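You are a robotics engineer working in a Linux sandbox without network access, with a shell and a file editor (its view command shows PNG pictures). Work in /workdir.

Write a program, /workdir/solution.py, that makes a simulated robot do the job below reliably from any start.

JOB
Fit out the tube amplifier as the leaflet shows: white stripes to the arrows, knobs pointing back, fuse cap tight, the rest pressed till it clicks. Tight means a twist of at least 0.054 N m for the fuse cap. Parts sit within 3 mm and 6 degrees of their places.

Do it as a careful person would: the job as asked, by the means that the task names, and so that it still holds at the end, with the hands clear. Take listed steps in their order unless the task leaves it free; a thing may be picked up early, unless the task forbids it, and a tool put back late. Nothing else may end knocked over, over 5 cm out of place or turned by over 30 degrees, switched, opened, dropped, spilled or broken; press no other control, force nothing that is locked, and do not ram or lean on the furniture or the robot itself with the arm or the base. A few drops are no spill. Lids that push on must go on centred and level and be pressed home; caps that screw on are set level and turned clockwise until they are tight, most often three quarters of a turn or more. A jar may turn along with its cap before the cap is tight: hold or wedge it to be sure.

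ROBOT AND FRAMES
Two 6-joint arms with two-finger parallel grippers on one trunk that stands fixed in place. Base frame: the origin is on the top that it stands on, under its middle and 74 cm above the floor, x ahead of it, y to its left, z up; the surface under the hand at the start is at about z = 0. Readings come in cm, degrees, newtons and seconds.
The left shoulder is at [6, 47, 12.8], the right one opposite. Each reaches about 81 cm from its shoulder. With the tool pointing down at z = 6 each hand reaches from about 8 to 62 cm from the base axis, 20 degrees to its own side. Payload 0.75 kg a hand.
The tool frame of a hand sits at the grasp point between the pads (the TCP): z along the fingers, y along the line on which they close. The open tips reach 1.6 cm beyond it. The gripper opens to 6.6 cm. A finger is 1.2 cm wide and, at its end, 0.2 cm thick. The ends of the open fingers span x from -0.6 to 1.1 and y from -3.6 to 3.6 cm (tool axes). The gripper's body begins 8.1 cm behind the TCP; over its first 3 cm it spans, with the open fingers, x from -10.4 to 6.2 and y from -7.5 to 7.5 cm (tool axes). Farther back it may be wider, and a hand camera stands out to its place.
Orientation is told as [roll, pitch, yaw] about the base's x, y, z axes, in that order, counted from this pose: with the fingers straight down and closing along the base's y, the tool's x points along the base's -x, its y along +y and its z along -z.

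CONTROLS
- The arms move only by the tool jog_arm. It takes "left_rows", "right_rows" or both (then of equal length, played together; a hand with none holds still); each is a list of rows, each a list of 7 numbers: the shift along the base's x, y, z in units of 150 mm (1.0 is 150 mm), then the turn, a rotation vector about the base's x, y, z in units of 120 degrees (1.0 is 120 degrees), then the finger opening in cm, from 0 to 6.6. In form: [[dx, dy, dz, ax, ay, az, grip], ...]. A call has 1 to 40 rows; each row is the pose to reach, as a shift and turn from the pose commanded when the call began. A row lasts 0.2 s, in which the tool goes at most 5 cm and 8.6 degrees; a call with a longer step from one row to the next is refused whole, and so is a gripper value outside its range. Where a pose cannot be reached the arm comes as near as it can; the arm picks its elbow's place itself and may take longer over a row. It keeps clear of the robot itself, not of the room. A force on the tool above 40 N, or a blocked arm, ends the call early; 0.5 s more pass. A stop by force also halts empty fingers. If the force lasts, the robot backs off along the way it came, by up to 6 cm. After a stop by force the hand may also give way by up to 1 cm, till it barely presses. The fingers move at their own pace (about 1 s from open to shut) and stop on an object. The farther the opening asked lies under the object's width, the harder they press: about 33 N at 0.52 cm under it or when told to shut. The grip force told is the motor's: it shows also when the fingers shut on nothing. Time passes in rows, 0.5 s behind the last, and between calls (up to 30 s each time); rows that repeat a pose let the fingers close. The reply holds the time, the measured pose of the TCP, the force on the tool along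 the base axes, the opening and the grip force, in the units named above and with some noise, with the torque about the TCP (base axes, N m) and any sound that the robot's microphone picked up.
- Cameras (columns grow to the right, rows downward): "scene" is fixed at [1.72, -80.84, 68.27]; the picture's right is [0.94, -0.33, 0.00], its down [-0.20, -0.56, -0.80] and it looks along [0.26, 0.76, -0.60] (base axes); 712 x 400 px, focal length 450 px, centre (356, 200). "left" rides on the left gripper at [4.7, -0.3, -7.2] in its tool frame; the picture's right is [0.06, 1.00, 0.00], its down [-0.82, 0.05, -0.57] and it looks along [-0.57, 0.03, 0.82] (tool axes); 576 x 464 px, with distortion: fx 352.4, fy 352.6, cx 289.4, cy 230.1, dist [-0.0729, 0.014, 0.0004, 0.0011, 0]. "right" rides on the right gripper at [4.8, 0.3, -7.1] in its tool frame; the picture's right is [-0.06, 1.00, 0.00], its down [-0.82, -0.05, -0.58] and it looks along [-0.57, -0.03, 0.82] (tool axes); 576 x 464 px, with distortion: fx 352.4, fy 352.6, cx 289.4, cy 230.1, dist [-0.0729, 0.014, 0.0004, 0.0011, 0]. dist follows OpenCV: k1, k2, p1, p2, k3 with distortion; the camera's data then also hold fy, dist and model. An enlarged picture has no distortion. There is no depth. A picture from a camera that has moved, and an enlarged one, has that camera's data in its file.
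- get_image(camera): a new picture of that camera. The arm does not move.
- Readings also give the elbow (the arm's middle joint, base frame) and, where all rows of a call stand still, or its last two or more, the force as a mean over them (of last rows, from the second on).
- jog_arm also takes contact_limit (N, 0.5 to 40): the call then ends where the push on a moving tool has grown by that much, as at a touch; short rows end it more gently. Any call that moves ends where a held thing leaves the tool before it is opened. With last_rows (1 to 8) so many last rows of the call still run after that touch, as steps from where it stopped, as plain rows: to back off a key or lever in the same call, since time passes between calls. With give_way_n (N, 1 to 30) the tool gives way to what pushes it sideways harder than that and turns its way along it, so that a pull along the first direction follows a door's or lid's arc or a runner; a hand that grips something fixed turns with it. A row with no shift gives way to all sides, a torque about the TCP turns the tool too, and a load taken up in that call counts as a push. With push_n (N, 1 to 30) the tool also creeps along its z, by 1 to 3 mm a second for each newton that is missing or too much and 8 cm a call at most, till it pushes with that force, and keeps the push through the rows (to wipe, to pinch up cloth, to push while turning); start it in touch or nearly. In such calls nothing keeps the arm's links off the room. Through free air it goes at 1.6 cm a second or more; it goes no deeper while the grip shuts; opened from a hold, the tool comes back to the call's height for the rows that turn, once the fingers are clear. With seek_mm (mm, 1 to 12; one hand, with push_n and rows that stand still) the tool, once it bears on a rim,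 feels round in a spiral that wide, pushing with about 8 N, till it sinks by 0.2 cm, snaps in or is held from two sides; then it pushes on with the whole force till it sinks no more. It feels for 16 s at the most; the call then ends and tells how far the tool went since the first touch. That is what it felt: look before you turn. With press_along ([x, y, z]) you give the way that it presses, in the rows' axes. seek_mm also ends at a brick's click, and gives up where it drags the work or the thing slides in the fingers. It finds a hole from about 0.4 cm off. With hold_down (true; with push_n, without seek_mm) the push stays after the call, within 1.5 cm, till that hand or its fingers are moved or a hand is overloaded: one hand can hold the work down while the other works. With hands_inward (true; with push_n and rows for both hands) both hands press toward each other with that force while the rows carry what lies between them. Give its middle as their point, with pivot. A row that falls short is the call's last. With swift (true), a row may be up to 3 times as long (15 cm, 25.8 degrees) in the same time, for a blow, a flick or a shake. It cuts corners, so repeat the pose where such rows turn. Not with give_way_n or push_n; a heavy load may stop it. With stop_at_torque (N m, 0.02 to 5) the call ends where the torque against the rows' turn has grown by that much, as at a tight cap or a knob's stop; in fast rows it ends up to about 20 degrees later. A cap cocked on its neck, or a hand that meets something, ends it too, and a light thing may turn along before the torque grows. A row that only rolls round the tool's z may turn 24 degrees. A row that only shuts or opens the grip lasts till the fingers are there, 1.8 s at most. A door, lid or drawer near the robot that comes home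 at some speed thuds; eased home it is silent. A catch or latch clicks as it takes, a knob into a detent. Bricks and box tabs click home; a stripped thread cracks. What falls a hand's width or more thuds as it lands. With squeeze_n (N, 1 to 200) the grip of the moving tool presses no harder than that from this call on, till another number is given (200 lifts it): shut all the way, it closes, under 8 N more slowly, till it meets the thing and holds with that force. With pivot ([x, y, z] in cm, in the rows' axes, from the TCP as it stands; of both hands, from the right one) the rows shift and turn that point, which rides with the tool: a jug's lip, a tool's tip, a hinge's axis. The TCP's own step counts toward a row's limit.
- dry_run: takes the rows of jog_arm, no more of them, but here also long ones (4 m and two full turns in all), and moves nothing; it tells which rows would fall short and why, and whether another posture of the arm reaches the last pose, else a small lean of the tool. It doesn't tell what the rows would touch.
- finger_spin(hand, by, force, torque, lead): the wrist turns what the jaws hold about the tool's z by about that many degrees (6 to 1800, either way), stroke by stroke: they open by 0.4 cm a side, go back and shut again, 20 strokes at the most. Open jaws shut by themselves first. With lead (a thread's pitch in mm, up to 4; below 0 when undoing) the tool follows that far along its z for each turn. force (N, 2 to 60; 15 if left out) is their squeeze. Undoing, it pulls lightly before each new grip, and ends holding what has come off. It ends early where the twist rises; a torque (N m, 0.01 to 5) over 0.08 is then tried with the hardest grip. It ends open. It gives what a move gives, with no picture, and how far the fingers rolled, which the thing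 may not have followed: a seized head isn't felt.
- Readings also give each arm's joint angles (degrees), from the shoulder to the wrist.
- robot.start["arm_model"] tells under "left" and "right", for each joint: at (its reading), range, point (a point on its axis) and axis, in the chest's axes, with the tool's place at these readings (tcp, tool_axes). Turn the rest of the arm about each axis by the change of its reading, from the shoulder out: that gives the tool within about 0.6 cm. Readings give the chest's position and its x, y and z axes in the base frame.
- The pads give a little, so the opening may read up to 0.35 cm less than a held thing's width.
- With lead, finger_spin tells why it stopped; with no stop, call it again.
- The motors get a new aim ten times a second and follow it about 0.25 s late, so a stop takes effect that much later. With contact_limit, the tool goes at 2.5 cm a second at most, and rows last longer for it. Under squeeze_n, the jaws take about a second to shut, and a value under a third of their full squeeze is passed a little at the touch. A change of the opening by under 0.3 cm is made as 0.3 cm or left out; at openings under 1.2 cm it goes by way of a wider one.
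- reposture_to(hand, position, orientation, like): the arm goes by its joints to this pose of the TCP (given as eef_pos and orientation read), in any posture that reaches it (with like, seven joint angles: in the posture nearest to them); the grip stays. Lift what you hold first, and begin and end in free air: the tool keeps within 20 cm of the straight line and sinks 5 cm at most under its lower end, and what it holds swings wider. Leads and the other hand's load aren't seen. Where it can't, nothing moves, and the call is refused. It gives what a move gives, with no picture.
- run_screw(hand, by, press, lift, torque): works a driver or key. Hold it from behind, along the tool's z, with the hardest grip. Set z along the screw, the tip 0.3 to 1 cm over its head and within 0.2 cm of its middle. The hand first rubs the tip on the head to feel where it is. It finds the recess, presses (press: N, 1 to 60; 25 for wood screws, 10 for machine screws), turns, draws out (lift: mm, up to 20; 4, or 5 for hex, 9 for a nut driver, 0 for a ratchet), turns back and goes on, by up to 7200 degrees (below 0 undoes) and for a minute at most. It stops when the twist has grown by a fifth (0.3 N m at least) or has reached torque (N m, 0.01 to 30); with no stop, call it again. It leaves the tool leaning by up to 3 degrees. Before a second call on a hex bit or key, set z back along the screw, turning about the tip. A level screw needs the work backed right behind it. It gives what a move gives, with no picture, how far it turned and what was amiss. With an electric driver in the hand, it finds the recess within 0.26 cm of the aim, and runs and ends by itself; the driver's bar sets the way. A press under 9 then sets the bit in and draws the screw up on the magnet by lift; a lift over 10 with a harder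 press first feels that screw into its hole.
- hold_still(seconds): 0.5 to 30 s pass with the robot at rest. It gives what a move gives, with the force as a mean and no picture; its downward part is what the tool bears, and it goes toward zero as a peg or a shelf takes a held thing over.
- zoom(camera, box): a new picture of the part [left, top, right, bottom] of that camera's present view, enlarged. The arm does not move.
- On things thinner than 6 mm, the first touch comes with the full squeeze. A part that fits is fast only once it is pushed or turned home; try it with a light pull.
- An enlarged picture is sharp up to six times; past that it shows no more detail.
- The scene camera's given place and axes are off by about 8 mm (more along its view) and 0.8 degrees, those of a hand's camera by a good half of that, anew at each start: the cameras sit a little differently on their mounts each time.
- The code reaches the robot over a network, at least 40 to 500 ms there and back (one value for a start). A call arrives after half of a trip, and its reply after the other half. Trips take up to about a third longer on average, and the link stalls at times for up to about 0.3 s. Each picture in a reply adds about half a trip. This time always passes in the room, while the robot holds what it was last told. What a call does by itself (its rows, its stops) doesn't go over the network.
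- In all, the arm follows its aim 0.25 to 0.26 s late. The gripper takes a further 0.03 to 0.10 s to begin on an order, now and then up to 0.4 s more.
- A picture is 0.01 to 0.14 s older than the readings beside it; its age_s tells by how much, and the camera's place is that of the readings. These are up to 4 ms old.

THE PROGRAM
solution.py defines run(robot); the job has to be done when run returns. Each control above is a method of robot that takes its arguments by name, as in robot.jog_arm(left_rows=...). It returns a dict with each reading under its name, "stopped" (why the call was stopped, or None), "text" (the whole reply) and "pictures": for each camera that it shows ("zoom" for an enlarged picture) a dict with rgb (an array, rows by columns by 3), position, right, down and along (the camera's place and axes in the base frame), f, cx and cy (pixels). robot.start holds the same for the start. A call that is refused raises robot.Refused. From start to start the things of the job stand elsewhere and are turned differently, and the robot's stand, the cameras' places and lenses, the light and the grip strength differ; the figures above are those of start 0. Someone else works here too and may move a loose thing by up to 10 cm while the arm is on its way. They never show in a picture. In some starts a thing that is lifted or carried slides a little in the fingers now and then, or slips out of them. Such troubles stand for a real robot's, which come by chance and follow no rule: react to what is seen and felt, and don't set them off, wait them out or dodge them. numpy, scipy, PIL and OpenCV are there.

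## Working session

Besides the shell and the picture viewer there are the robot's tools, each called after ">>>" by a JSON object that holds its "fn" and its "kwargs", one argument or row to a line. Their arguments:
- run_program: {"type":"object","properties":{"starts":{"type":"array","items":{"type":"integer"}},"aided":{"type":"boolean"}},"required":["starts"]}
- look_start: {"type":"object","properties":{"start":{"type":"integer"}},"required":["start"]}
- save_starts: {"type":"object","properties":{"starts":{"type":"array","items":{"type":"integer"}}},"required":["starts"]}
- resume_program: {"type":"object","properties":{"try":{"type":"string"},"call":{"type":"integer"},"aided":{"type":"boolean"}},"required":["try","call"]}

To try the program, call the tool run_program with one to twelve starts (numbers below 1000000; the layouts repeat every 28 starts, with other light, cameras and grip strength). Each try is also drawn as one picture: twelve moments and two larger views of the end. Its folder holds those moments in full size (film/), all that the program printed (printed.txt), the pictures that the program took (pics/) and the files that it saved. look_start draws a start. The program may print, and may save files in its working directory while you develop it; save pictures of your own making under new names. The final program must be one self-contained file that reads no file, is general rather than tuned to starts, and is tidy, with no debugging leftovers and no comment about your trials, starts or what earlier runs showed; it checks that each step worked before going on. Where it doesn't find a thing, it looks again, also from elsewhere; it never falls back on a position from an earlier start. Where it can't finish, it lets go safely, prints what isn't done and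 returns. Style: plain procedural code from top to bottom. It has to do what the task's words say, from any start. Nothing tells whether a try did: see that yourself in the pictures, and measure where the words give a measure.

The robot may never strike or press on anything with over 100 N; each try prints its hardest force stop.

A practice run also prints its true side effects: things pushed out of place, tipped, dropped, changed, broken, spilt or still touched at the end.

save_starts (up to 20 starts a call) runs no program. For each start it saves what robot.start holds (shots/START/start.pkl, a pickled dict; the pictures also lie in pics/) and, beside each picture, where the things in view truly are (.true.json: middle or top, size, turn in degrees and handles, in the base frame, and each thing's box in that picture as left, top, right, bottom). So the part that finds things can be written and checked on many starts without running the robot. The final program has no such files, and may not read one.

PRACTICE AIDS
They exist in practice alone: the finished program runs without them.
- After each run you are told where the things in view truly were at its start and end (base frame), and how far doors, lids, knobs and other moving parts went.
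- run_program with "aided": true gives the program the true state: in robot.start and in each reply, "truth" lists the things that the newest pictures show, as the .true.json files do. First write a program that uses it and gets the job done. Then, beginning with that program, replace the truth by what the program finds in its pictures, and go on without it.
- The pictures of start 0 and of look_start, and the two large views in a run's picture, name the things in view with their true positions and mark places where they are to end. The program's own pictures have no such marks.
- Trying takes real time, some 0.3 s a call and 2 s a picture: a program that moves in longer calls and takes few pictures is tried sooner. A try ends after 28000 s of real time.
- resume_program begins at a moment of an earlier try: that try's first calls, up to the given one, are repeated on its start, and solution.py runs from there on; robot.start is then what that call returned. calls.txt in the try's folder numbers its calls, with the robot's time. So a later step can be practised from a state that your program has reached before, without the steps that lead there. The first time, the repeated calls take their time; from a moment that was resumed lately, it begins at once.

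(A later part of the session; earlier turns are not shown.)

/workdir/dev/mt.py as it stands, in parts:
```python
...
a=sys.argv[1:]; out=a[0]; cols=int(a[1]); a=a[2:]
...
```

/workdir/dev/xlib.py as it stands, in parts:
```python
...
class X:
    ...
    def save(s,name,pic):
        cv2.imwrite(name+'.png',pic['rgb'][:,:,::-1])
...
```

```bash
cd /workdir && cat src/07_finding.py src/08_fitting.py src/09_setup.py
```

```text
# ---------------------------------------------------------------- finding things by their colours
# A colour is told as log(red / green), log(green / blue) and log(brightness), each less that of the wood.

MATERIALS = {
    'ground': ((0, -0.015, -0.1), (0.045, 0.045, 0.3)),
    'block': ((0, -0.15, -0.43), (0.05, 0.05, 0.22)),
    'paper': ((-0.18, -0.22, -0.1), (0.07, 0.08, 0.5)),
    'blue': ((-0.42, -0.62, -0.28), (0.1, 0.12, 0.3)),
    'black': ((-0.12, -0.2, -0.7), (0.065, 0.075, 0.2)),
    'brown': ((0.19, -0.1, -0.32), (0.07, 0.07, 0.25)),
    'glass': ((-0.16, -0.22, -0.2), (0.055, 0.065, 0.2)),
    'silver': ((-0.2, -0.31, 0.28), (0.08, 0.11, 0.25)),
    'maroon': ((0.04, -0.2, -0.58), (0.06, 0.06, 0.25)),
    'red': ((0.75, -0.2, -0.45), (0.2, 0.1, 0.3)),
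}
LAYER = {material: layer for layer, material in enumerate(MATERIALS)}


def colours(picture, blur=0.8):
    red, green, blue = cv2.split(np.log(cv2.GaussianBlur(picture['rgb'].astype(np.float32), (0, 0), blur) + 4))
    brightness = (red + green + blue) / 3
    return cv2.merge([red - green, green - blue - 0.13 * brightness, brightness])


def learn_wood(hand, pictures):
    """Note the table's colour as this hand's camera shows it."""
    spots = np.c_[(*grid(np.arange(12, 45, 1.5), np.arange(-45, 45, 1.5), [0]),)]
    seen = []
    for picture in pictures:
        if picture['hand'] == hand:
            pixels = project(picture, spots)
            seen.append(sample(colours(picture), pixels[inside(picture, pixels)]))
    seen = np.vstack(seen)
    world[hand]['wood'] = np.median(seen[seen[:, 1] > np.percentile(seen[:, 1], 75)], 0)


def against_wood(picture):
    """The picture's colours less that of the wood in it."""
    image, wood = colours(picture), world[picture['hand']]['wood']
    some = image[::4, ::4].reshape(-1, 3)
    for reach in (0.15, 0.08):
        alike = length(some[:, :2] - wood[:2]) < reach
        wood = np.median(some[alike], 0) if alike.mean() > 0.02 else np.r_[wood[:2], np.median(some[:, 2])]
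    return image - wood.astype(np.float32)


def solid_mask(picture, solid, grow=0.2):
    """Pixels covered by a box or a cylinder."""
    if solid['round']:
        angle, z = grid(np.arange(0, 360, 30) * DEG, np.linspace(-1, 1, 5))
        corners = np.c_[np.cos(angle), np.sin(angle), z]
    else:
        corners = np.c_[(*grid(*[np.linspace(-1, 1, 5)] * 3),)]
    return outline_mask(picture, np.c_[apply(solid['pose'], corners * solid['half']), np.full(len(corners), grow)])


def weigh_colours(picture, hidden_by):
    """For each pixel and material, from -100 to 100, how much it looks like it; 0 where the view is blocked."""
    image = against_wood(picture)
    likeness = [np.exp(-0.5 * np.square((image - np.float32(mean)) / np.float32(spread)).sum(-1))
                for mean, spread in MATERIALS.values()]
    if world['block'] is not None:
        on_block = solid_mask(picture, block_solid(world['block']))
        likeness[0] = np.where(on_block, np.maximum(likeness[0], likeness[LAYER['block']]), likeness[0])
    rivals = [0.01] + [2 * likeness[0] + 0.02] * (len(likeness) - 1)
    evidence = np.stack([200 * own / (own + rival) - 100 for own, rival in zip(likeness, rivals)], -1).astype(np.int8)
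    hidden = robot_mask(picture).copy()
    for solid in hidden_by:
        hidden |= solid_mask(picture, solid)
    hidden[[0, -1]] = hidden[:, [0, -1]] = True
    evidence[hidden] = 0
    return dict(picture, evidence=evidence, open=~hidden, solids=list(hidden_by))


def pattern(patches, halo):
    """Patches as arrays, with a halo of bare ground at the given distance round the outline."""
    places, normals, areas, materials = (np.array(column) for column in zip(*patches))
    known = np.array([material is not None for material in materials])
    around = np.arange(len(places) if halo else 0)
    layers = np.array([LAYER[material] for material in materials[known]] + [LAYER['ground']] * len(around))
    return {'places': np.float32(np.vstack([places[known], (places + halo * normals)[around]])),
            'normals': np.float32(np.vstack([normals[known], normals[around]])),
            'areas': np.float32(np.r_[areas[known], areas[around]]),
            'layers': layers, 'halo': np.arange(len(layers)) >= known.sum()}


def agreement(model, poses, views):
    """For each pose, from -1 to 1, how well the views bear out a pattern; it tends to 0 where little is seen."""
    total, seen, best_seen = np.zeros((3, len(poses), 2))
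    sides = np.float32(np.c_[model['layers'] > 0, model['layers'] == 0])
    for view in views:
        near = np.flatnonzero(inside(view, project(view, poses[:, :3, 3]), -model.get('reach', 30)))
        for some in np.array_split(near, len(near) // 1000 + 1):
            local = np.float32(inverse(view['pose']) @ poses[some])
            places = apply(local, model['places']).astype(np.float32)
            facing = -(unit(places) * (model['normals'] @ np.swapaxes(local[:, :3, :3], 1, 2))).sum(-1)
            weight = model['areas'] * np.where(model['halo'], np.maximum(1 - 3 * np.abs(facing), 0), np.maximum(facing, 0))
            whole = weight @ sides + 1e-9
            pixels = np.clip(project(view, places, np.eye(4, dtype=np.float32)) + 0.5, 0, np.array(view['open'].shape[::-1]) - 1)
            columns, rows = np.moveaxis(pixels.astype(int), -1, 0)
            total[some] += (weight * view['evidence'][rows, columns, model['layers']]) @ sides / whole / 100
            share = (weight * view['open'][rows, columns]) @ sides / whole
            seen[some] += share
            best_seen[some] = np.maximum(best_seen[some], share)
    return np.sort(total / (seen + 0.15) * np.minimum(best_seen / model.get('least_seen', (0.9, 0.6)), 1), 1) @ [0.7, 0.3]


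def best_pose(model, poses, views, middle=(0, 0, 0), step=0.5):
    """The best of the poses after sliding and turning it on its top for a better fit, and its agreement."""
    if len(poses) == 0:
        return None, -1
    poses = poses[np.argsort(-agreement(model, poses, views))[:6]]
    for spread in step * 0.65 ** np.arange(6):
        poses = poses[np.arange(120) % len(poses)]
        x, y, spin = RANDOM.normal(0, spread, (3, len(poses))) * (np.arange(len(poses)) >= 6)
        centre = apply(poses, middle).T
        poses = shift(centre[X] + x, centre[Y] + y, 0) @ turn(Z, spin * 0.2 / step * 0.5) @ shift(-centre[X], -centre[Y], 0) @ poses
        scores = agreement(model, poses, views)
        poses = poses[np.argsort(-scores)[:6]]
    return poses[0], scores.max()


def placed(spots, headings):
    """Poses at each of the spots, turned to each of the headings."""
    return (shift(*spots.T)[:, None] @ turn(Z, headings)).reshape(-1, 4, 4)


def block_solid(pose):
    return box(pose @ shift(0, 0, BLOCK_TOP / 2), (*BLOCK_HALF, BLOCK_TOP / 2))


def find_block(views):
    up = (0, 0, 1)
    patches = [((x, y, BLOCK_TOP), up, 1, 'block') if abs(x) < BLOCK_HALF[X] and abs(y) < BLOCK_HALF[Y] else ((x, y, 0), up, 1, 'ground')
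               for x, y in zip(*grid(np.r_[-10.4, np.linspace(-9.1, 9.1, 9), 10.4], np.r_[-8.1, np.linspace(-6.8, 6.8, 7), 8.1]))]
    model = dict(pattern(patches, 0), reach=100)
    spots = np.c_[(*grid(np.arange(8, 58, 2), np.arange(-50, 51, 2), [0]),)]
    spots = spots[standing_out(spots + (0, 0, BLOCK_TOP), views, ['block']) > 0]
    return best_pose(model, placed(spots, np.arange(0, 180, 12) * DEG), views, step=1.0)


def find_leaflet(views):
    """The pose of the leaflet's lower edge, and its agreement."""
    up, sheet = (0, 0, 1), turn(Y, LEAFLET_LEAN)
    patches = [(apply(sheet, (0, y, z)), -sheet[:3, X], 1, 'paper') for y, z in zip(*grid(np.linspace(-20, 20, 15), (0.6, 2, 5)))]
    patches += [((x, y, 0), up, 1, 'ground') for x, y in zip(*grid((-0.7, -2), np.linspace(-20, 20, 15)))]
    patches += [((x, y, 0), up, 1, 'ground') for x, y in zip(*grid((0, 0.5), (-26, -24, -22, 22, 24, 26)))]
    spots = np.c_[(*grid(np.arange(34, 68), np.arange(-27, 28, 3), [0]),)]
    return best_pose(dict(pattern(patches, 0), reach=200, least_seen=0.3), placed(spots, np.arange(-15, 16, 3) * DEG), views, step=1.0)


def standing_out(spots, views, materials):
    """For each spot, from -1 to 1, how much the views show one of the materials there."""
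    total, seen = np.zeros(len(spots)), np.zeros(len(spots))
    for view in views:
        columns, rows = np.clip(project(view, spots) + 0.5, 0, np.array(view['open'].shape[::-1]) - 1).astype(int).T
        total += view['evidence'][rows, columns][:, [LAYER[material] for material in materials]].max(1) / 100
        seen += view['open'][rows, columns]
    return total / (seen + 0.25)


def find_resting(kind, views, spots):
    """The likeliest pose of a part that rests over one of the spots, and its agreement."""
    model, found = pattern(surface_of(kind), 0.55), []
    materials = {corner[2] for corner in OUTLINES[kind]} - {None}
    spots = spots[gap_at(spots + (0, 0, 0.5), views[0]['solids']) > 0.3]
    on_block = distance_to(block_solid(world['block']), spots + (0, 0, 1)) < 0
    tops = spots + np.outer(on_block, (0, 0, BLOCK_TOP))
    for rest, tops in [(rest, tops) for rest in rest_poses(kind)] + [(np.eye(4), tops[on_block])]:
        tops = tops[standing_out(tops + apply(rest, middle_of(kind)), views, materials) > 0.05]
        lying = abs(rest[Z, Z]) < 0.99
        found.append(best_pose(model, placed(tops, np.arange(0, 360, 15 if lying else 360) * DEG) @ rest, views, middle_of(kind)))
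    usual = np.array([pose is not None and (pose[Z, Z] > 0.99) == (size_of(kind) < 2.5) for pose, _ in found])
    return found[np.argmax([score for _, score in found] + 0.1 * usual)]


# ---------------------------------------------------------------- measuring parts by their edges

EDGE_STEP = 0.02  # cm between the samples across an edge


def contour(kind, eye):
    """Points on the edges that a part shows to an eye, and the edges' directions, all in the part's frame."""
    corners, points, ways = OUTLINES[kind], [], []
    heights, radii = outline(kind)
    normals = unit(np.c_[np.diff(heights), -np.diff(radii)])
    aside, bearing, step = length(eye[:2]), heading(eye), 0.07 * size_of(kind)

    def add(height, radius, angle, rise, widen, around):
        out = np.c_[np.cos(angle), np.sin(angle), 0 * angle]
        points.append(np.reshape(radius, (-1, 1)) * out + np.outer(height, (0, 0, 1)))
        ways.append(widen * out + around * np.cross((0, 0, 1), out) + (0, 0, rise))

    limits = (normals[:, 0] * radii[:-1] + normals[:, 1] * (heights[:-1] - eye[Z])) / aside
    for i in np.flatnonzero(heights[:-1] >= 0):
        (outward, upward), span = normals[i], np.hypot(heights[i + 1] - heights[i], radii[i + 1] - radii[i])
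        if abs(limits[i]) < outward and span > 0.3:
            count = int(span / step) + 1
            share, side = grid((np.arange(count) + 0.5) / count, (-1, 1))
            add(heights[i] + share * span * outward, radii[i] - share * span * upward,
                bearing + side * np.arccos(limits[i] / outward), outward, -upward, 0)
        if i > 0 and heights[i - 1] >= 0:
            angle = np.linspace(0, 2 * np.pi, int(2 * np.pi * radii[i] / step) + 1)[1:]
            before, after = (normals[i - 1:i + 1, :1] * np.cos(angle) > limits[i - 1:i + 1, None])
            sharp = normals[i - 1] @ normals[i] < 0.5 or corners[i - 1][2] != corners[i][2]
            angle = angle[(before != after) | (before & sharp)]
            add(np.full(len(angle), heights[i]), radii[i], bearing + angle, 0, 0, 1)
    points, ways = np.vstack(points), np.vstack(ways)
    rays = points[:, None] + unit(eye - points)[:, None] * np.arange(0.2, 2 * size_of(kind), 0.2)[:, None]
    buried = (length(rays[..., :2]) < radius_at(kind, rays[..., Z]) - 0.04) & (rays[..., Z] > 0) & (rays[..., Z] < heights[-1] - 0.02)
    return points[~buried.any(1)], ways[~buried.any(1)]


def in_sight(picture, points, solids=()):
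    """Which of the points the picture shows, with neither the robot's fingers nor a solid in front of them."""
    eye = picture['pose'][:3, 3]
    sight, far = unit(points - eye), length(points - eye)
    seen = inside(picture, project(picture, points), 4)
    for hand, (q, width) in picture['stance'].items():
        balls = carry(tool_pose(hand, q), finger_balls(width, dense=True)) if hand == picture['hand'] else np.vstack(
            [carry(tool_pose(hand, q), finger_balls(width, dense=True)), arm_balls(hand, q, width)])
        along = sight @ (balls[:, :3] - eye).T
        aside = np.sqrt(np.maximum(np.square(balls[:, :3] - eye).sum(1) - along ** 2, 0))
        seen &= ~((aside < balls[:, 3] + 0.12) & (along > 0) & (along < far[:, None] + 0.5 * balls[:, 3])).any(1)
    rays = points[:, None] - sight[:, None] * np.arange(0.5, 16, 0.7)[:, None]
    return seen & (gap_at(rays, solids).min(1) > 0.05)


def edge_profiles(kind, pose, picture, reach, solids):
    """Across each edge point: how much it looks like an edge at each offset, and how offsets follow the pose."""
    points, ways = contour(kind, apply(inverse(pose), picture['pose'][:3, 3]))
    points, ways = apply(pose, points), ways @ pose[:3, :3].T
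    seen = in_sight(picture, points, solids)
    points, ways = points[seen], ways[seen]
    sight = unit(points - picture['pose'][:3, 3])
    across = unit(np.cross(ways, sight))
    offsets, sideways = np.arange(-reach, reach + 1) * EDGE_STEP, np.linspace(-0.08, 0.08, 5)
    places = points[:, None, None] + offsets[:, None, None] * across[:, None, None] + sideways[:, None] * np.cross(sight, across)[:, None, None]
    profiles = sample(colours(picture) / np.float32([0.4, 0.5, 1]), project(picture, places)).mean(2)
    slope = length(np.gradient(cv2.GaussianBlur(profiles, (7, 1), 1.2), axis=1)) / EDGE_STEP if len(points) else profiles[..., 0]
    slope = np.maximum(slope - 0.3 * cv2.blur(slope, (15, 1)), 0) if len(points) else slope
    return slope / (slope + 0.6), np.c_[np.cross(points - apply(pose, middle_of(kind)), across), across] / EDGE_STEP


def fit_edges(kind, pose, pictures, freedom, solids=()):
    """The pose that lays a part's edges best on those in the pictures, and how well they lie (0 to 1).

    Each row of `freedom` is one standard deviation of a way in which the pose may be off: a rotation
    vector about the part's middle and a shift, in base axes.
    """
    values, centre = np.zeros(len(freedom)), shift(*apply(pose, middle_of(kind)))

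    def moved(values):
        return centre @ nudge(values @ freedom) @ inverse(centre) @ pose

    for spreads, reach in (((1, 0.6, 0.35, 0.2), 50), ((0.25, 0.15, 0.09, 0.05, 0.03), 20)):
        found = [edge_profiles(kind, moved(values), picture, reach, solids) for picture in pictures]
        strength, follow_pose = np.vstack([f[0] for f in found]), np.vstack([f[1] for f in found]) @ freedom.T
        if len(strength) < 12:
            return pose, 0.0
        best, lines = np.zeros((1, len(values))), np.arange(len(strength))
        for spread in spreads:
            steps = best[np.arange(1500) % len(best)] + RANDOM.normal(0, spread, (1500, len(values))) * RANDOM.uniform(0, 1, (1500, 1)) ** 0.5
            smooth = cv2.GaussianBlur(strength, (31, 1), 0.5 + 2.5 * spread)
            scores = smooth[lines, np.clip(steps @ follow_pose.T + reach + 0.5, 0, 2 * reach).astype(int)].mean(1)
            best = steps[np.argsort(0.003 * np.square(values + steps).sum(1) - scores)[:20]]
        values = values + best[:5].mean(0)
    return moved(values), scores.max()


def free_on_top(doubt):
    """How the pose of a part that rests on a top may be off."""
    return np.diag([1 * DEG, 1 * DEG, doubt * 12 * DEG, doubt, doubt, 0.04])


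def free_in_fingers(tool, doubt):
    """How the pose of a held part may be off: mostly by a slide or a swing between the pads."""
    return np.diag([1.5 * DEG, doubt * 20 * DEG, 1.5 * DEG, doubt, min(doubt, 0.12), doubt]) @ np.kron(np.eye(2), tool[:3, :3].T)


def find_mark(kind, pose, pictures, solids, most_aslant=75 * DEG):
    """The angle about the part's axis at which the pictures show its white mark, or None."""
    (low, inner), (high, outer), width = MARKS[kind]
    angles, share, across = np.arange(360) * DEG, np.linspace(0, 1, 7), np.array([-0.85, -0.3, 0, 0.3, 0.85]) * width
    line = np.stack(np.broadcast_arrays((inner + share * (outer - inner))[:, None], across, (low + share * (high - low))[:, None]), -1)
    frames = pose @ turn(Z, angles)
    points = apply(frames, line.reshape(-1, 3)).reshape(360, 7, 5, 3)
    normals = frames[:, :3, :3] @ unit(np.array([high - low, 0, inner - outer]) * (1 if high > low else -1))
    total, weights, squarest = np.zeros((3, 360))
    for picture in pictures:
        light = sample(colours(picture)[..., 2], project(picture, points))
        contrast = np.median(light[..., 1:4].min(-1) - light[..., ::4].max(-1), 1)
        facing = (normals * unit(picture['pose'][:3, 3] - points[:, 3, 2])).sum(1)
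        facing *= in_sight(picture, points[:, 3, 2], solids)
        weight = np.clip(facing - 0.25, 0, 0.4)
        total, weights, squarest = total + weight * contrast, weights + weight, np.maximum(squarest, facing)
    contrast = total / (weights + 0.05)
    if contrast.max() < 0.25 or squarest[contrast.argmax()] < np.cos(most_aslant):
        return None
    near = (contrast > 0.5 * contrast.max()) & (np.abs(wrap(angles - angles[contrast.argmax()])) < 12 * DEG)
    return np.angle((contrast * np.exp(1j * angles))[near].sum())


def copper_stem(pose, pictures):
    """How plainly the pictures show the copper stem in the lower third of a preamp tube."""
    plain = []
    for picture in pictures:
        across = unit(np.cross(pose[:3, Z], picture['pose'][:3, 3] - pose[:3, 3]))
        points = apply(pose, np.outer(np.linspace(0.3, 1, 8), (0, 0, 1))) + np.linspace(-0.2, 0.2, 21)[:, None, None] * across
        redness = sample(colours(picture)[..., 0], project(picture, points)).mean(1)
        plain.append(redness.max() - np.median(redness))
    return np.mean(plain)


def small_hole(pose, pictures):
    """Above 0 where the pictures show a shield's small hole at its top, below 0 where it is at its bottom."""
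    angles, vote = np.arange(0, 360, 15) * DEG, 0
    for picture, (height, way) in itertools.product(pictures, ((0, -1), (6, 1))):
        facing = way * pose[:3, Z] @ unit(picture['pose'][:3, 3] - apply(pose, (0, 0, height)))
        rings = apply(pose, [[(r * np.cos(a), r * np.sin(a), height) for a in angles] for r in (0.35, 0.75, 1.1)])
        if facing > 0.3 and in_sight(picture, rings[1], standing_solids()).mean() > 0.8:
            shades = sample(colours(picture) / np.float32([0.4, 0.5, 1]), project(picture, rings))
            at_rim, beyond = length(np.median(np.diff(shades, axis=0), 1))
            vote += way * np.clip(at_rim - beyond - 0.12, -0.12, 0.12)
    return vote


# ---------------------------------------------------------------- getting ready

def begin(robot):
    """Start from the robot's own figures and from a table on which anything may stand."""
    world.clear()
    world.update(robot=robot, parts=[], block=None, clicks=0, tried=[], grasps={}, passes={}, marks=deck_marks(draw_deck()))
    world['fixtures'] = [box(shift(32, 0, 7), (26, 45, 7)), leaflet_solid(shift(40, 0, 0), 45)]
    for hand in HANDS:
        world[hand] = dict(base=np.eye(4), fingers=np.eye(4), offset=np.zeros(6), lead=np.zeros(6), strain=np.zeros(6),
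                           grip=OPEN, lens=robot.start['pictures'][hand])
    take_readings(robot.start)
    for hand in HANDS:
        arm = world[hand]
        arm['mount'] = arm['told_mount'] = inverse(tool_pose(hand)) @ told_camera_pose(arm['lens'])


def leaflet_solid(foot, half_width):
    """The leaning leaflet, from the pose of its lower edge (x pointing away from the robot)."""
    return box(foot @ turn(Y, LEAFLET_LEAN) @ shift(1, 0, 16), (1, half_width, 16.5))


def look_down_on(hand, target, distance):
    """Bring a hand's camera over a place, as squarely as it can."""
    slant, azimuth, roll, nearer = grid(np.arange(0, 41, 10) * DEG, np.arange(0, 360, 45) * DEG, np.arange(0, 360, 20) * DEG, (0, 7))
    index, q = viewpoints(hand, cameras_looking(target, distance - nearer, slant, azimuth, roll))
    if len(index) == 0:
        raise Setback(f'the {hand} camera cannot get over {np.round(target)}')
    travel(hand, q[np.argmin(8 * slant[index] + 0.5 * nearer[index] + length(q - world[hand]['q']) + length(q - REST))])


def photograph_table(hand):
    side = np.sign(SHOULDER[hand][Y])
    pictures = []
    for x, y in ((24, 42), (46, 36), (46, 10), (26, 20), (26, 2), (6, 4), (8, 22), (16, 32)):
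        look_down_on(hand, (x, side * y, 0), 37)
        pictures.append(take_picture(hand))
    travel(hand, REST)
    return pictures


def photograph_chassis(hand, count=8):
    """Pictures of the deck in postures that differ as much as they can."""
    slant, azimuth, roll, distance = RANDOM.uniform((0, 0, 0, 22), (52 * DEG, 2 * np.pi, 2 * np.pi, 36), (4000, 4)).T
    target = apply(world['chassis'], (0, -3, DECK))
    cameras = cameras_looking(target, distance, slant, azimuth, roll)
    cameras = cameras[apply(inverse(world['chassis']), cameras[:, :3, 3])[:, Y] < 8]
    q = viewpoints(hand, cameras, margin=3)[1]
    q = q[(joint_margin(q) > 6 * DEG) & (q[:, 4] > 25 * DEG)]
    weights, chosen = np.array([3, 2, 1.5, 1, 1.5, 0.7]), [q[0]]
    while len(chosen) < count:
        chosen.append(q[length((q[:, None] - chosen) * weights).min(1).argmax()])
    pictures = []
    while chosen:
        travel(hand, chosen.pop(length(np.array(chosen) - world[hand]['q']).argmin()))
        pictures.append(take_picture(hand))
    travel(hand, REST)
    return pictures


def sightings_in(pictures):
    found = [(picture, read_marks(picture, inverse(world['chassis']) @ picture['pose'])) for picture in pictures]
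    return [(picture, marks[1], marks[2]) for picture, marks in found if marks is not None]


def find_fingertips(hand, pictures):
    """Move the hand's tool frame to where its camera shows the middle between the open fingers."""
    arm = world[hand]
    image = np.percentile([picture['rgb'].mean(2) for picture in pictures], 75, axis=0).astype(np.float32)

    def edge(x, y, places, way):
        points = np.stack(np.broadcast_arrays(x, y, FINGER_TIP), -1)
        light = cv2.GaussianBlur(sample(image, project(arm['lens'], points, arm['mount'])).mean(1), (0, 0), 3).ravel()
        return places[(way * np.gradient(light)).argmax()]

    xs, ys, tips = np.arange(0.3, 1.4, 0.01), np.arange(2.8, 3.8, 0.01), []
    for side in (-1, 1):
        y = side * edge(np.linspace(0.25, 0.5, 6), side * ys[:, None], ys, -1)
        tips.append((edge(xs[:, None], y + side * np.linspace(0.1, 0.25, 6), xs, 1) - 0.7, y, 0))
    arm['fingers'] = shift(*np.mean(tips, 0))
    arm['mount'] = inverse(arm['fingers']) @ arm['mount']


def calibrate_on_chassis(overview):
    """Find the chassis and calibrate both arms on it; the overview pictures get their true poses."""
    world['chassis'] = find_chassis([p for p in overview if abs(p['pose'][Y, 3]) < 28 and p['pose'][X, 3] > 15])
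    if world['chassis'] is None:
        raise Setback('the chassis is not to be seen')
    pictures = photograph_chassis('left') + photograph_chassis('right') + overview
    for _ in range(2):
        sightings = sightings_in(pictures)
        misfit = calibrate(sightings)
        for picture in pictures:
            picture['pose'] = camera_pose(picture['hand'], picture['q'])
    for hand in HANDS:
        find_fingertips(hand, [picture for picture in pictures if picture['hand'] == hand])
        learn_wood(hand, overview)
    print(f'calibrated on {len(sightings)} pictures to {misfit:.2f} px')
```

```bash
cd /workdir && cat src/05_chassis.py dev/wrap.py
```

```text
# ---------------------------------------------------------------- the chassis
# Its frame lies on the table under its middle, x along it and y towards the back, where the transformers are.

DECK = 5.2
SOCKET_TOP = DECK + 1.35
OCTAL_SOCKETS = [(10, 7), (12.8, 0), (-0.4, 0), (6, 0)]
PREAMP_SOCKETS = [(-12.8, 0), (-6.8, 0)]
SHAFTS = [(-11.5, -6.4), (-4, -6.4)]
FUSE_HOLDER, PILOT_POST = (11.2, -6.6), (4, -6.6)
LABELS = [('PREAMP', -12.85, -2.1, 0.73), ('PREAMP', -6.825, -2.1, 0.73), ('POWER', -0.42, -2.79, 0.83),
          ('POWER', 5.97, -2.79, 0.83), ('RECTIFIER', 12.75, -2.79, 0.75), ('FILTER', 9.98, 4.225, 0.825),
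          ('VOLUME', -11.54, -8.99, 0.833), ('TONE', -4.025, -8.99, 0.833), ('PILOT', 3.985, -8.99, 0.833),
          ('FUSE', 11.19, -8.99, 0.833)]
LETTER_WIDTH = dict(A=72, C=72, E=66, F=61, I=27, L=61, M=83, N=72, O=77, P=66, R=72, S=66, T=61, U=72, V=66, W=94)
PLAN_SCALE = 20  # pixels per cm in the drawing of the deck


def lettering(word):
    """A word in bold capitals, 100 pixels to the em."""
    letters = []
    for letter in word:
        image = cv2.putText(np.zeros((130, 130), np.uint8), letter, (15, 100), cv2.FONT_HERSHEY_SIMPLEX, 3, 255, 15)
        x, y, w, h = cv2.boundingRect(image)
        side = 1 if letter in 'ATVW' else 7 if letter == 'I' else 5
        letters.append(np.pad(cv2.resize(image[y:y + h, x:x + w], (LETTER_WIDTH[letter] - 2 * side, 69)),
                              ((0, 0), (side, side))))
    return cv2.GaussianBlur(np.hstack(letters), (0, 0), 3)


def draw_deck():
    """The light marks on the deck from above; columns run along x and rows against y."""
    size = (32 * PLAN_SCALE + 1, 20 * PLAN_SCALE + 1)
    plan = np.zeros(size[::-1], np.uint8)

    def pixel(points):
        return np.array(points) * [PLAN_SCALE, -PLAN_SCALE] + [16 * PLAN_SCALE, 10 * PLAN_SCALE]

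    def fill(points, shade=255):
        cv2.fillConvexPoly(plan, (pixel(points) * 16).round().astype(np.int32), shade, cv2.LINE_AA, 4)

    def disc(centre, radius, shade):
        angles = np.arange(0, 360, 10) * DEG
        fill(np.add(centre, (radius - 0.03) * np.c_[np.cos(angles), np.sin(angles)]), shade)

    for word, x, y, em in LABELS:
        text, scale = lettering(word), em * PLAN_SCALE / 100
        place = np.c_[scale * np.eye(2), pixel((x, y)) - scale * (np.array(text.shape[::-1]) - 1) / 2]
        np.maximum(plan, cv2.warpAffine(text, place, size), out=plan)
    for (x, y), angle in itertools.product(SHAFTS, range(-120, 121, 30)):
        half, near, far = (0.04, 1.87, 2.2) if angle else (0.09, 1.84, 2.59)
        tick = [(-half, near, 0), (half, near, 0), (half, far, 0), (-half, far, 0)]
        fill(apply(shift(x - 0.015, y, 0) @ turn(Z, angle * DEG), tick)[:, :2])
    for x, y in OCTAL_SOCKETS:
        fill([(x - 0.33, y - 2.36), (x + 0.33, y - 2.36), (x, y - 1.79)])
        disc((x, y), 1.64, 230)
        disc((x, y), 0.48, 0)
        for angle in (22.5 + 45 * np.arange(8)) * DEG:
            disc((x + 0.8725 * np.cos(angle), y + 0.8725 * np.sin(angle)), 0.137, 0)
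    for centre in PREAMP_SOCKETS:
        disc(centre, 1.23, 130)
        disc(centre, 0.7, 0)
    return cv2.GaussianBlur(plan.astype(np.float32), (0, 0), 0.9)


def deck_marks(plan):
    """Pieces of the drawing that can be found again in pictures: their places and their patterns."""
    spots = [(x, y, DECK, 0.4 * em * len(word) if len(word) < 9 else 2.2, 0.4) for word, x, y, em in LABELS]
    spots += [(x, y, SOCKET_TOP, 1.15, 1.15) for x, y in OCTAL_SOCKETS]
    for x, y in SHAFTS:
        spots += [(x, y + 2.1, DECK, 1.35, 0.65), (x - 1.95, y, DECK, 0.45, 1.35), (x + 1.95, y, DECK, 0.45, 1.35)]
    marks = []
    for x, y, z, half_x, half_y in spots:
        size = (2 * int(half_x * PLAN_SCALE) + 1, 2 * int(half_y * PLAN_SCALE) + 1)
        marks.append((np.array([x, y, z]), cv2.getRectSubPix(plan, size, ((16 + x) * PLAN_SCALE, (10 - y) * PLAN_SCALE))))
    return marks


def from_above(picture, image, plane, half_size, scale, pose=None):
    """The image as seen square on to a plane, and which of its pixels are in the picture."""
    columns, rows = np.meshgrid(np.arange(-half_size[0], half_size[0] + 1), np.arange(half_size[1], -half_size[1] - 1, -1))
    pixels = project(picture, apply(plane, np.stack([columns, rows, 0 * rows], -1) / scale), pose)
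    return sample(image, pixels), inside(picture, pixels)


def peak(scores):
    """Highest score and its position (column, row), to a fraction of a pixel; None on the border."""
    row, column = np.unravel_index(scores.argmax(), scores.shape)
    if not (0 < row < scores.shape[0] - 1 and 0 < column < scores.shape[1] - 1):
        return scores.max(), None
    sides = np.array([scores[row, column - 1:column + 2], scores[row - 1:row + 2, column]])
    bend = np.minimum(sides[:, 0] - 2 * sides[:, 1] + sides[:, 2], -1e-9)
    return scores.max(), np.array([column, row]) + 0.5 * (sides[:, 0] - sides[:, 2]) / bend


def match_marks(picture, camera, search):
    """Marks of the deck and the pixels at which they are seen, for a camera pose in the chassis frame."""
    grey = picture['rgb'].astype(np.float32).mean(2)
    reach = int(search * PLAN_SCALE)
    places, pixels = [], []
    for place, pattern in world['marks']:
        half = np.array(pattern.shape[::-1]) // 2 + reach
        if not inside(picture, project(picture, place, camera), -search * picture['f'] / 25):
            continue
        patch, seen = from_above(picture, grey, shift(*place), half, PLAN_SCALE, camera)
        scores = cv2.matchTemplate(patch, pattern, cv2.TM_CCOEFF_NORMED)
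        scores[cv2.matchTemplate(1 - seen.astype(np.float32), np.ones_like(pattern), cv2.TM_CCORR) > 0.5] = 0
        score, at = peak(scores)
        if score > 0.62 and at is not None:
            places.append(place)
            pixels.append(project(picture, place + np.r_[(at - reach) * [1, -1], 0] / PLAN_SCALE, camera))
    return np.reshape(places, (-1, 3)), np.reshape(pixels, (-1, 2))


def fit_camera(picture, camera, places, pixels, doubt, noise):
    """The camera pose that explains the marks' pixels best, within a doubt (angle, distance) of the given one."""
    scale = np.repeat(doubt, 3)
    step = solve(lambda s: (project(picture, places, camera @ nudge(s * scale)) - pixels).ravel() / noise, 6)[0]
    return camera @ nudge(step * scale)


def read_marks(picture, camera, searches=(2.5, 0.8, 0.3)):
    """Close in on the deck's marks from a rough camera pose: gives the pose, the marks and their pixels."""
    for search in searches:
        places, pixels = match_marks(picture, camera, search)
        if len(places) < 4:
            return None
        misses = pixels - project(picture, places, camera)
        agree = length(misses[:, None] - misses) < 0.04 * picture['f']
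        agree = agree[agree.sum(1).argmax()]
        noise = (0.4 + search) * picture['f'] / 350
        camera = fit_camera(picture, camera, places[agree], pixels[agree], (3 * DEG, 2), noise)
    good = length(pixels - project(picture, places, camera)) < 1.2 * picture['f'] / 350
    return (camera, places[good], pixels[good]) if good.sum() >= 4 else None


def socket_discs(picture):
    """Places at which the picture shows something like the light disc of an octal socket."""
    scale, half, pose = 8, np.array([240, 240]), picture['pose']
    middle = pose[:3, 3] + pose[:3, Z] * (SOCKET_TOP - pose[Z, 3]) / min(pose[Z, Z], -0.3)
    plane = shift(middle[X], middle[Y], SOCKET_TOP)
    view, seen = from_above(picture, picture['rgb'].astype(np.float32).mean(2), plane, half, scale)
    light = np.log(cv2.GaussianBlur(view, (0, 0), 1) + 10)
    angles = np.arange(0, 360, 30) * DEG
    rims = [[np.roll(light, (radius * scale * way).round().astype(int), (0, 1)) for radius in (1.25, 2.1)]
            for way in np.c_[np.cos(angles), np.sin(angles)]]
    scores = cv2.GaussianBlur(np.sort([inner - outer for inner, outer in rims], 0)[1] * seen, (0, 0), 1.5)
    rows, columns = np.nonzero((scores > 0.12) & (scores == cv2.dilate(scores, np.ones((21, 21)))))
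    best = np.argsort(-scores[rows, columns])[:6]
    return middle[:2] + (np.c_[columns, rows][best] - half) * [1, -1] / scale


def guess_chassis(picture):
    """Chassis poses that put two or more sockets on discs in the picture, the likeliest first."""
    discs, sockets = socket_discs(picture), np.array(OCTAL_SOCKETS)
    guesses = []
    for (a, b), (c, d) in itertools.product(itertools.combinations(sockets, 2), itertools.permutations(discs, 2)):
        if abs(length(d - c) / length(b - a) - 1) < 0.12:
            pose = shift(*(c + d) / 2, 0) @ turn(Z, heading(d - c) - heading(b - a)) @ shift(*-(a + b) / 2, 0)
            misses = length(apply(pose, np.c_[sockets, np.zeros(4)])[:, None, :2] - discs).min(1)
            guesses.append((np.minimum(misses, 1.5).sum(), pose))
    return [pose for _, pose in sorted(guesses, key=lambda guess: guess[0])]


def find_chassis(pictures):
    """The chassis' pose from whichever of the pictures shows most of its marks, or None."""
    best, most = None, 7
    for picture in pictures:
        for guess in guess_chassis(picture)[:4]:
            found = read_marks(picture, inverse(guess) @ picture['pose'])
            if found is not None and len(found[1]) > most:
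                best, most = level(picture['pose'] @ inverse(found[0]) @ shift(0, 0, DECK)), len(found[1])
    return best


def level(pose):
    """The nearest pose that stands flat on the table."""
    return shift(pose[X, 3], pose[Y, 3], 0) @ turn(Z, heading(pose[:3, X]))


def calibrate(sightings):
    """Fit joint offsets, camera mounts, arm bases and the chassis' place to the marks seen; gives the misfit."""
    doubts = [np.array([1, 1, 1, 3, 3, 3]) * DEG, np.array([0.6 * DEG] * 3 + [0.35, 0.35, 0.8]),
              np.array([0.15 * DEG] * 3 + [0.1] * 3)]
    common_doubt, chassis_doubt = np.array([0.5 * DEG] * 2 + [0.5]), np.array([3 * DEG, 3, 3])
    chassis = world['chassis']

    def adopt(values):
        roll, pitch, height = values[36:39] * common_doubt
        for hand, own in zip(HANDS, values[:36].reshape(2, 3, 6) * doubts):
            arm, shoulder = world[hand], shift(*SHOULDER[hand])
            arm['offset'], arm['mount'] = own[0], arm['told_mount'] @ nudge(own[1])
            arm['base'] = nudge([roll, pitch, 0, 0, 0, height]) @ shoulder @ nudge(own[2]) @ inverse(shoulder)
        yaw, x, y = values[39:] * chassis_doubt
        world['chassis'] = chassis @ shift(x, y, 0) @ turn(Z, yaw)

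    def residuals(values):
        adopt(values)
        misses = []
        for hand in HANDS:
            own = [sighting for sighting in sightings if sighting[0]['hand'] == hand]
            cameras = inverse(world['chassis']) @ camera_pose(hand, np.reshape([p['q'] for p, _, _ in own], (-1, 6)))
            misses += [(project(picture, places, camera) - pixels).ravel() * 350 / picture['f'] / 0.4
                       for (picture, places, pixels), camera in zip(own, cameras)]
        return np.concatenate(misses)

    values = solve(residuals, 42, rounds=3, outlier=1e3)[0]
    values = solve(residuals, 42, rounds=4, start=values)[0]
    return 0.4 * np.percentile(np.abs(residuals(values)), 90)


def chassis_solids(chassis):
    solids = [box(chassis @ shift(0, 0, DECK / 2), (16, 10, DECK / 2)),
              box(chassis @ shift(-11.1, 7, 5.3), (3.7, 2.7, 5.3)), box(chassis @ shift(-0.7, 6.9, 6), (4.8, 2.9, 6))]
    posts = [(spot, 1.65, SOCKET_TOP) for spot in OCTAL_SOCKETS] + [(spot, 1.25, DECK + 0.8) for spot in PREAMP_SOCKETS]
    posts += [(spot, 0.35, DECK + 1.55) for spot in SHAFTS] + [(FUSE_HOLDER, 0.7, DECK + 2.05), (PILOT_POST, 0.6, DECK + 1)]
    return solids + [cylinder(chassis @ shift(x, y, 0), radius, DECK, top) for (x, y), radius, top in posts]




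# ======== development harness ========
import pickle, time, traceback, os
np.set_printoptions(precision=2, suppress=True, linewidth=200)
LOG=[]; NOTES={}
def _strip(r): return {k:({c:{a:b for a,b in p.items() if a!='rgb'} for c,p in v.items()} if k=='pictures' else v) for k,v in r.items()}
class Proxy:
    def __init__(s,robot):
        s._r=robot; s.start=robot.start; s.Refused=robot.Refused; LOG.append(('start',{},_strip(robot.start))); s.truth={}
        s._note(robot.start)
    def _note(s,r): s.last=r
    def __getattr__(s,name):
        def call(**kw):
            try: r=getattr(s._r,name)(**kw)
            except s.Refused as e:
                print('REFUSED',name,str(e)[:300]); LOG.append((name,kw,str(e))); raise
            LOG.append((name,kw,_strip(r))); s._note(r)
            if name not in('get_image','zoom','dry_run'):
                extra=[l for l in r['text'].split('\n') if l.strip() and not l.startswith(('left_','right_','chest','time_s','right joints','left joints','stops so far','stopped in'))]
                if extra or r['stopped']: print(f'  [{len(LOG)-1} {name}]',r['stopped'],' | '.join(extra)[:400])
            return r
        return call
def _clean(x):
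    if isinstance(x,dict): return {k:_clean(v) for k,v in x.items() if k not in('robot','plan','marks') and not (isinstance(v,np.ndarray) and v.size>20000)}
    if isinstance(x,(list,tuple)): return [_clean(v) for v in x]
    return x
_main=globals().get('experiment') or run
def run(robot):
    t=time.process_time()
    try: _main(Proxy(robot))
    except Exception: print(traceback.format_exc()[-1500:])
    finally:
        pickle.dump((LOG,_clean(world),_clean(NOTES)),open('log.pkl','wb')); print('calls',len(LOG),'cpu %.0f'%(time.process_time()-t))
BASE=[0]
def checkpoint(name):
    W=_clean({k:v for k,v in world.items() if k not in('passes','grasps')}); n=len(LOG)-1+BASE[0]
    pickle.dump((n,W),open(f'cp_{name}.pkl','wb')); print(f'checkpoint {name} call {n}')
def restore(robot,path):
    n,W=pickle.load(open('/workdir/runs/'+path,'rb')); BASE[0]=n
    world.clear(); world.update(W); world.update(robot=robot,marks=deck_marks(draw_deck()),passes={},grasps={})
    for h in HANDS: world[h]['lens']['rgb']=np.zeros((464,576,3),np.uint8)
    for h in HANDS: world[h].setdefault('strain',np.zeros(6))
    world.setdefault('clicks',0); world.setdefault('tried',[])
    for p in world['parts']:
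        if p['holder']: p.setdefault('width',world[p['holder']]['width'])
    take_readings(robot.start)
TRUE={'capacitor':'filter','rectifier':'brown','power':'black','preamp':'small','shield':'tube shield','cap':'fuse cap','jewel':'pilot','knob':'pointer','fuse':'glass fuse'}
def truth_of(part):
    """true middle (calibrated frame) minus believed, tilt, yaw - from the last reply with truth"""
    ch=None; hit=None
    for e in LOG[::-1]:
        if not isinstance(e[2],dict): continue
        for t in e[2].get('truth') or []:
            if 'chassis' in t['name'] and ch is None: ch=t
        if hit is None:
            c=[t for t in e[2].get('truth') or [] if t['name'].startswith(TRUE[part['kind']])]
            if c: hit=c
        if ch and hit: break
    if not(ch and hit): return None
    W=world['chassis']@shift(-.1,.3,0)@inverse(shift(*ch['centre'][:2],0)@turn(Z,ch['yaw']*DEG)); mid=apply(pose_of(part),middle_of(part['kind']))
    t=min(hit,key=lambda t:length(apply(W,t['centre'])-mid))
    return f"{(apply(W,t['centre'])-mid).round(2)} t{t['tilt']} y{t['yaw']:.0f}"
def state(part,seat,tag=''):
    h=part['holder']; p=inverse(seat)@pose_of(part); r=LOG[-1][2]
    print(f'{tag} pos {p[:3,3]} rot {(rotation_vector(p)/DEG).round(1)} F {world[h]["force"]@seat[:3,:3]} w {world[h]["width"]}')
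def dif(a,b): return (difference(a,b)/[DEG,DEG,DEG,1,1,1]).round(2)
def describe(G):
    p=apply(G,(0,0,1.)); return f'h{p[2]:.1f}/t{np.arccos(-G[2,2])/DEG:.0f}/a{(heading(G[:3,1])/DEG-90)%360:.0f}'+('/end' if abs(G[2,1])>.7 else '')
```

```bash
cd /workdir && ls runs/033_start2 && ls runs/033_start2/pics | tail -8 && cut -c1-220 runs/033_start2/printed.txt | tail -30 && tail -30 runs/033_start2/calls.txt | cut -c1-150
```

```text
calls.txt
cp_hover8.pkl
cp_hover9.pkl
film
film.png
log.pkl
pics
printed.txt
solution.py
178_zoom.json
178_zoom.png
194_zoom.json
194_zoom.png
196_zoom.json
196_zoom.png
197_zoom.json
197_zoom.png
   2.26:-0 2.08:0(0.17) 2.01:7(0.14) 
     dab [-0. -0.] [0.07 0.12 2.01]
   2.27:-1 1.99:2 1.67:2 1.23:2 
     dab [-0.   -0.04] [ 0.01 -0.07  1.23]
   1.23:2 0.83:2 0.46:2 0.42:10 
== 9
  rest fit 0.77 [-0.15  0.16  0.05] t0 y71
  pick right h2.0/t0/a30 1.2 0.6
  relook 0.81 [-0.    0.06 -0.01]
  hover right 0.4 [  57.    1.  111.   -0.   68. -153.]
  held 0.61 None [-0.42  2.23 -0.32 -0.01 -0.11 -0.02] [ 0.24  0.47 -0.04] t0 y-103
checkpoint hover9 call 165
Traceback (most recent call last):
  File "solution.py", line 2125, in run
    try: _main(Proxy(robot))
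         ~~~~~^^^^^^^^^^^^^^
  File "solution.py", line 2094, in experiment
    for n in (8,9): print('==',n); do_job(JOBS[n])
                                   ~~~~~~^^^^^^^^^
  File "solution.py", line 2047, in do_job
    {'fuse': drop_in, 'cap': screw_on}.get(job[0], press_home)(part, seat)
    ~~~~~~~~~~~~~~~~~~~~~~~~~~~~~~~~~~~~~~~~~~~~~~~~~~~~~~~~~~^^^^^^^^^^^^
  File "solution.py", line 2086, in screw_on
    find_way_in(part,seat); push_in(part,seat,8)
    ~~~~~~~~~~~^^^^^^^^^^^
  File "solution.py", line 1930, in find_way_in
    raise Setback(f"the {part['kind']} is held up over its seat")
<run_path>.Setback: the cap is held up over its seat

calls 170 cpu 44
140 334.2 s zoom
141 338.2 s jog_arm
142 338.3 s zoom
143 340.5 s jog_arm
144 344.2 s jog_arm
145 344.3 s zoom
146 346.6 s jog_arm
147 348.3 s jog_arm
148 349.9 s jog_arm
149 351.5 s jog_arm
150 353.8 s jog_arm
151 355.4 s jog_arm
152 357.0 s jog_arm
153 358.6 s jog_arm
154 361.1 s jog_arm
155 366.4 s jog_arm
156 370.0 s jog_arm
157 373.5 s jog_arm
158 379.2 s jog_arm
159 379.3 s zoom
160 384.6 s jog_arm
161 384.8 s zoom
162 385.0 s zoom
163 386.8 s jog_arm
164 392.9 s jog_arm
165 395.7 s jog_arm
166 397.4 s jog_arm
167 399.0 s jog_arm
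168 400.6 s jog_arm
169 402.3 s jog_arm
```

```bash
cd /workdir && cat dev/mt.py | head -30; ls runs/033_start2/pics | tail -16; rm -f view/a.png; python3 - <<'E'
from PIL import Image
import glob
fs=sorted(glob.glob('runs/033_start2/pics/*_zoom.png'))[-8:]
print(fs)
ims=[Image.open(f).convert('RGB').resize((432,348)) for f in fs]
W=Image.new('RGB',(432*4,348*2))
for i,im in enumerate(ims): W.paste(im,(i%4*432,i//4*348))
W.save('view/a.png')
E
```

```text
import sys, cv2, numpy as np
# usage: mt.py out cols [-r] [-s scale] files
a=sys.argv[1:]; out=a[0]; cols=int(a[1]); a=a[2:]
rot=False; sc=1
while a[0].startswith('-'):
    if a[0]=='-r': rot=True; a=a[1:]
    elif a[0]=='-s': sc=float(a[1]); a=a[2:]
ims=[cv2.imread(f) for f in a]
if rot: ims=[i[::-1,::-1] for i in ims]
if sc!=1: ims=[cv2.resize(i,None,fx=sc,fy=sc,interpolation=cv2.INTER_AREA if sc<1 else cv2.INTER_CUBIC) for i in ims]
H=max(i.shape[0] for i in ims); W=max(i.shape[1] for i in ims)
rows=(len(ims)+cols-1)//cols
M=np.zeros((rows*H,cols*W,3),np.uint8)
for k,i in enumerate(ims):
    y,x=k//cols*H,k%cols*W
    M[y:y+i.shape[0],x:x+i.shape[1]]=i
    cv2.putText(M,a[k].split('/')[-1][:-4],(x+3,y+14),0,0.5,(0,255,255),1)
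cv2.imwrite(out,M)
141_zoom.json
141_zoom.png
142_zoom.json
142_zoom.png
173_zoom.json
173_zoom.png
175_zoom.json
175_zoom.png
178_zoom.json
178_zoom.png
194_zoom.json
194_zoom.png
196_zoom.json
196_zoom.png
197_zoom.json
197_zoom.png
['runs/033_start2/pics/141_zoom.png', 'runs/033_start2/pics/142_zoom.png', 'runs/033_start2/pics/173_zoom.png', 'runs/033_start2/pics/175_zoom.png', 'runs/033_start2/pics/178_zoom.png', 'runs/033_start2/pics/194_zoom.png', 'runs/033_start2/pics/196_zoom.png', 'runs/033_start2/pics/197_zoom.png']
```

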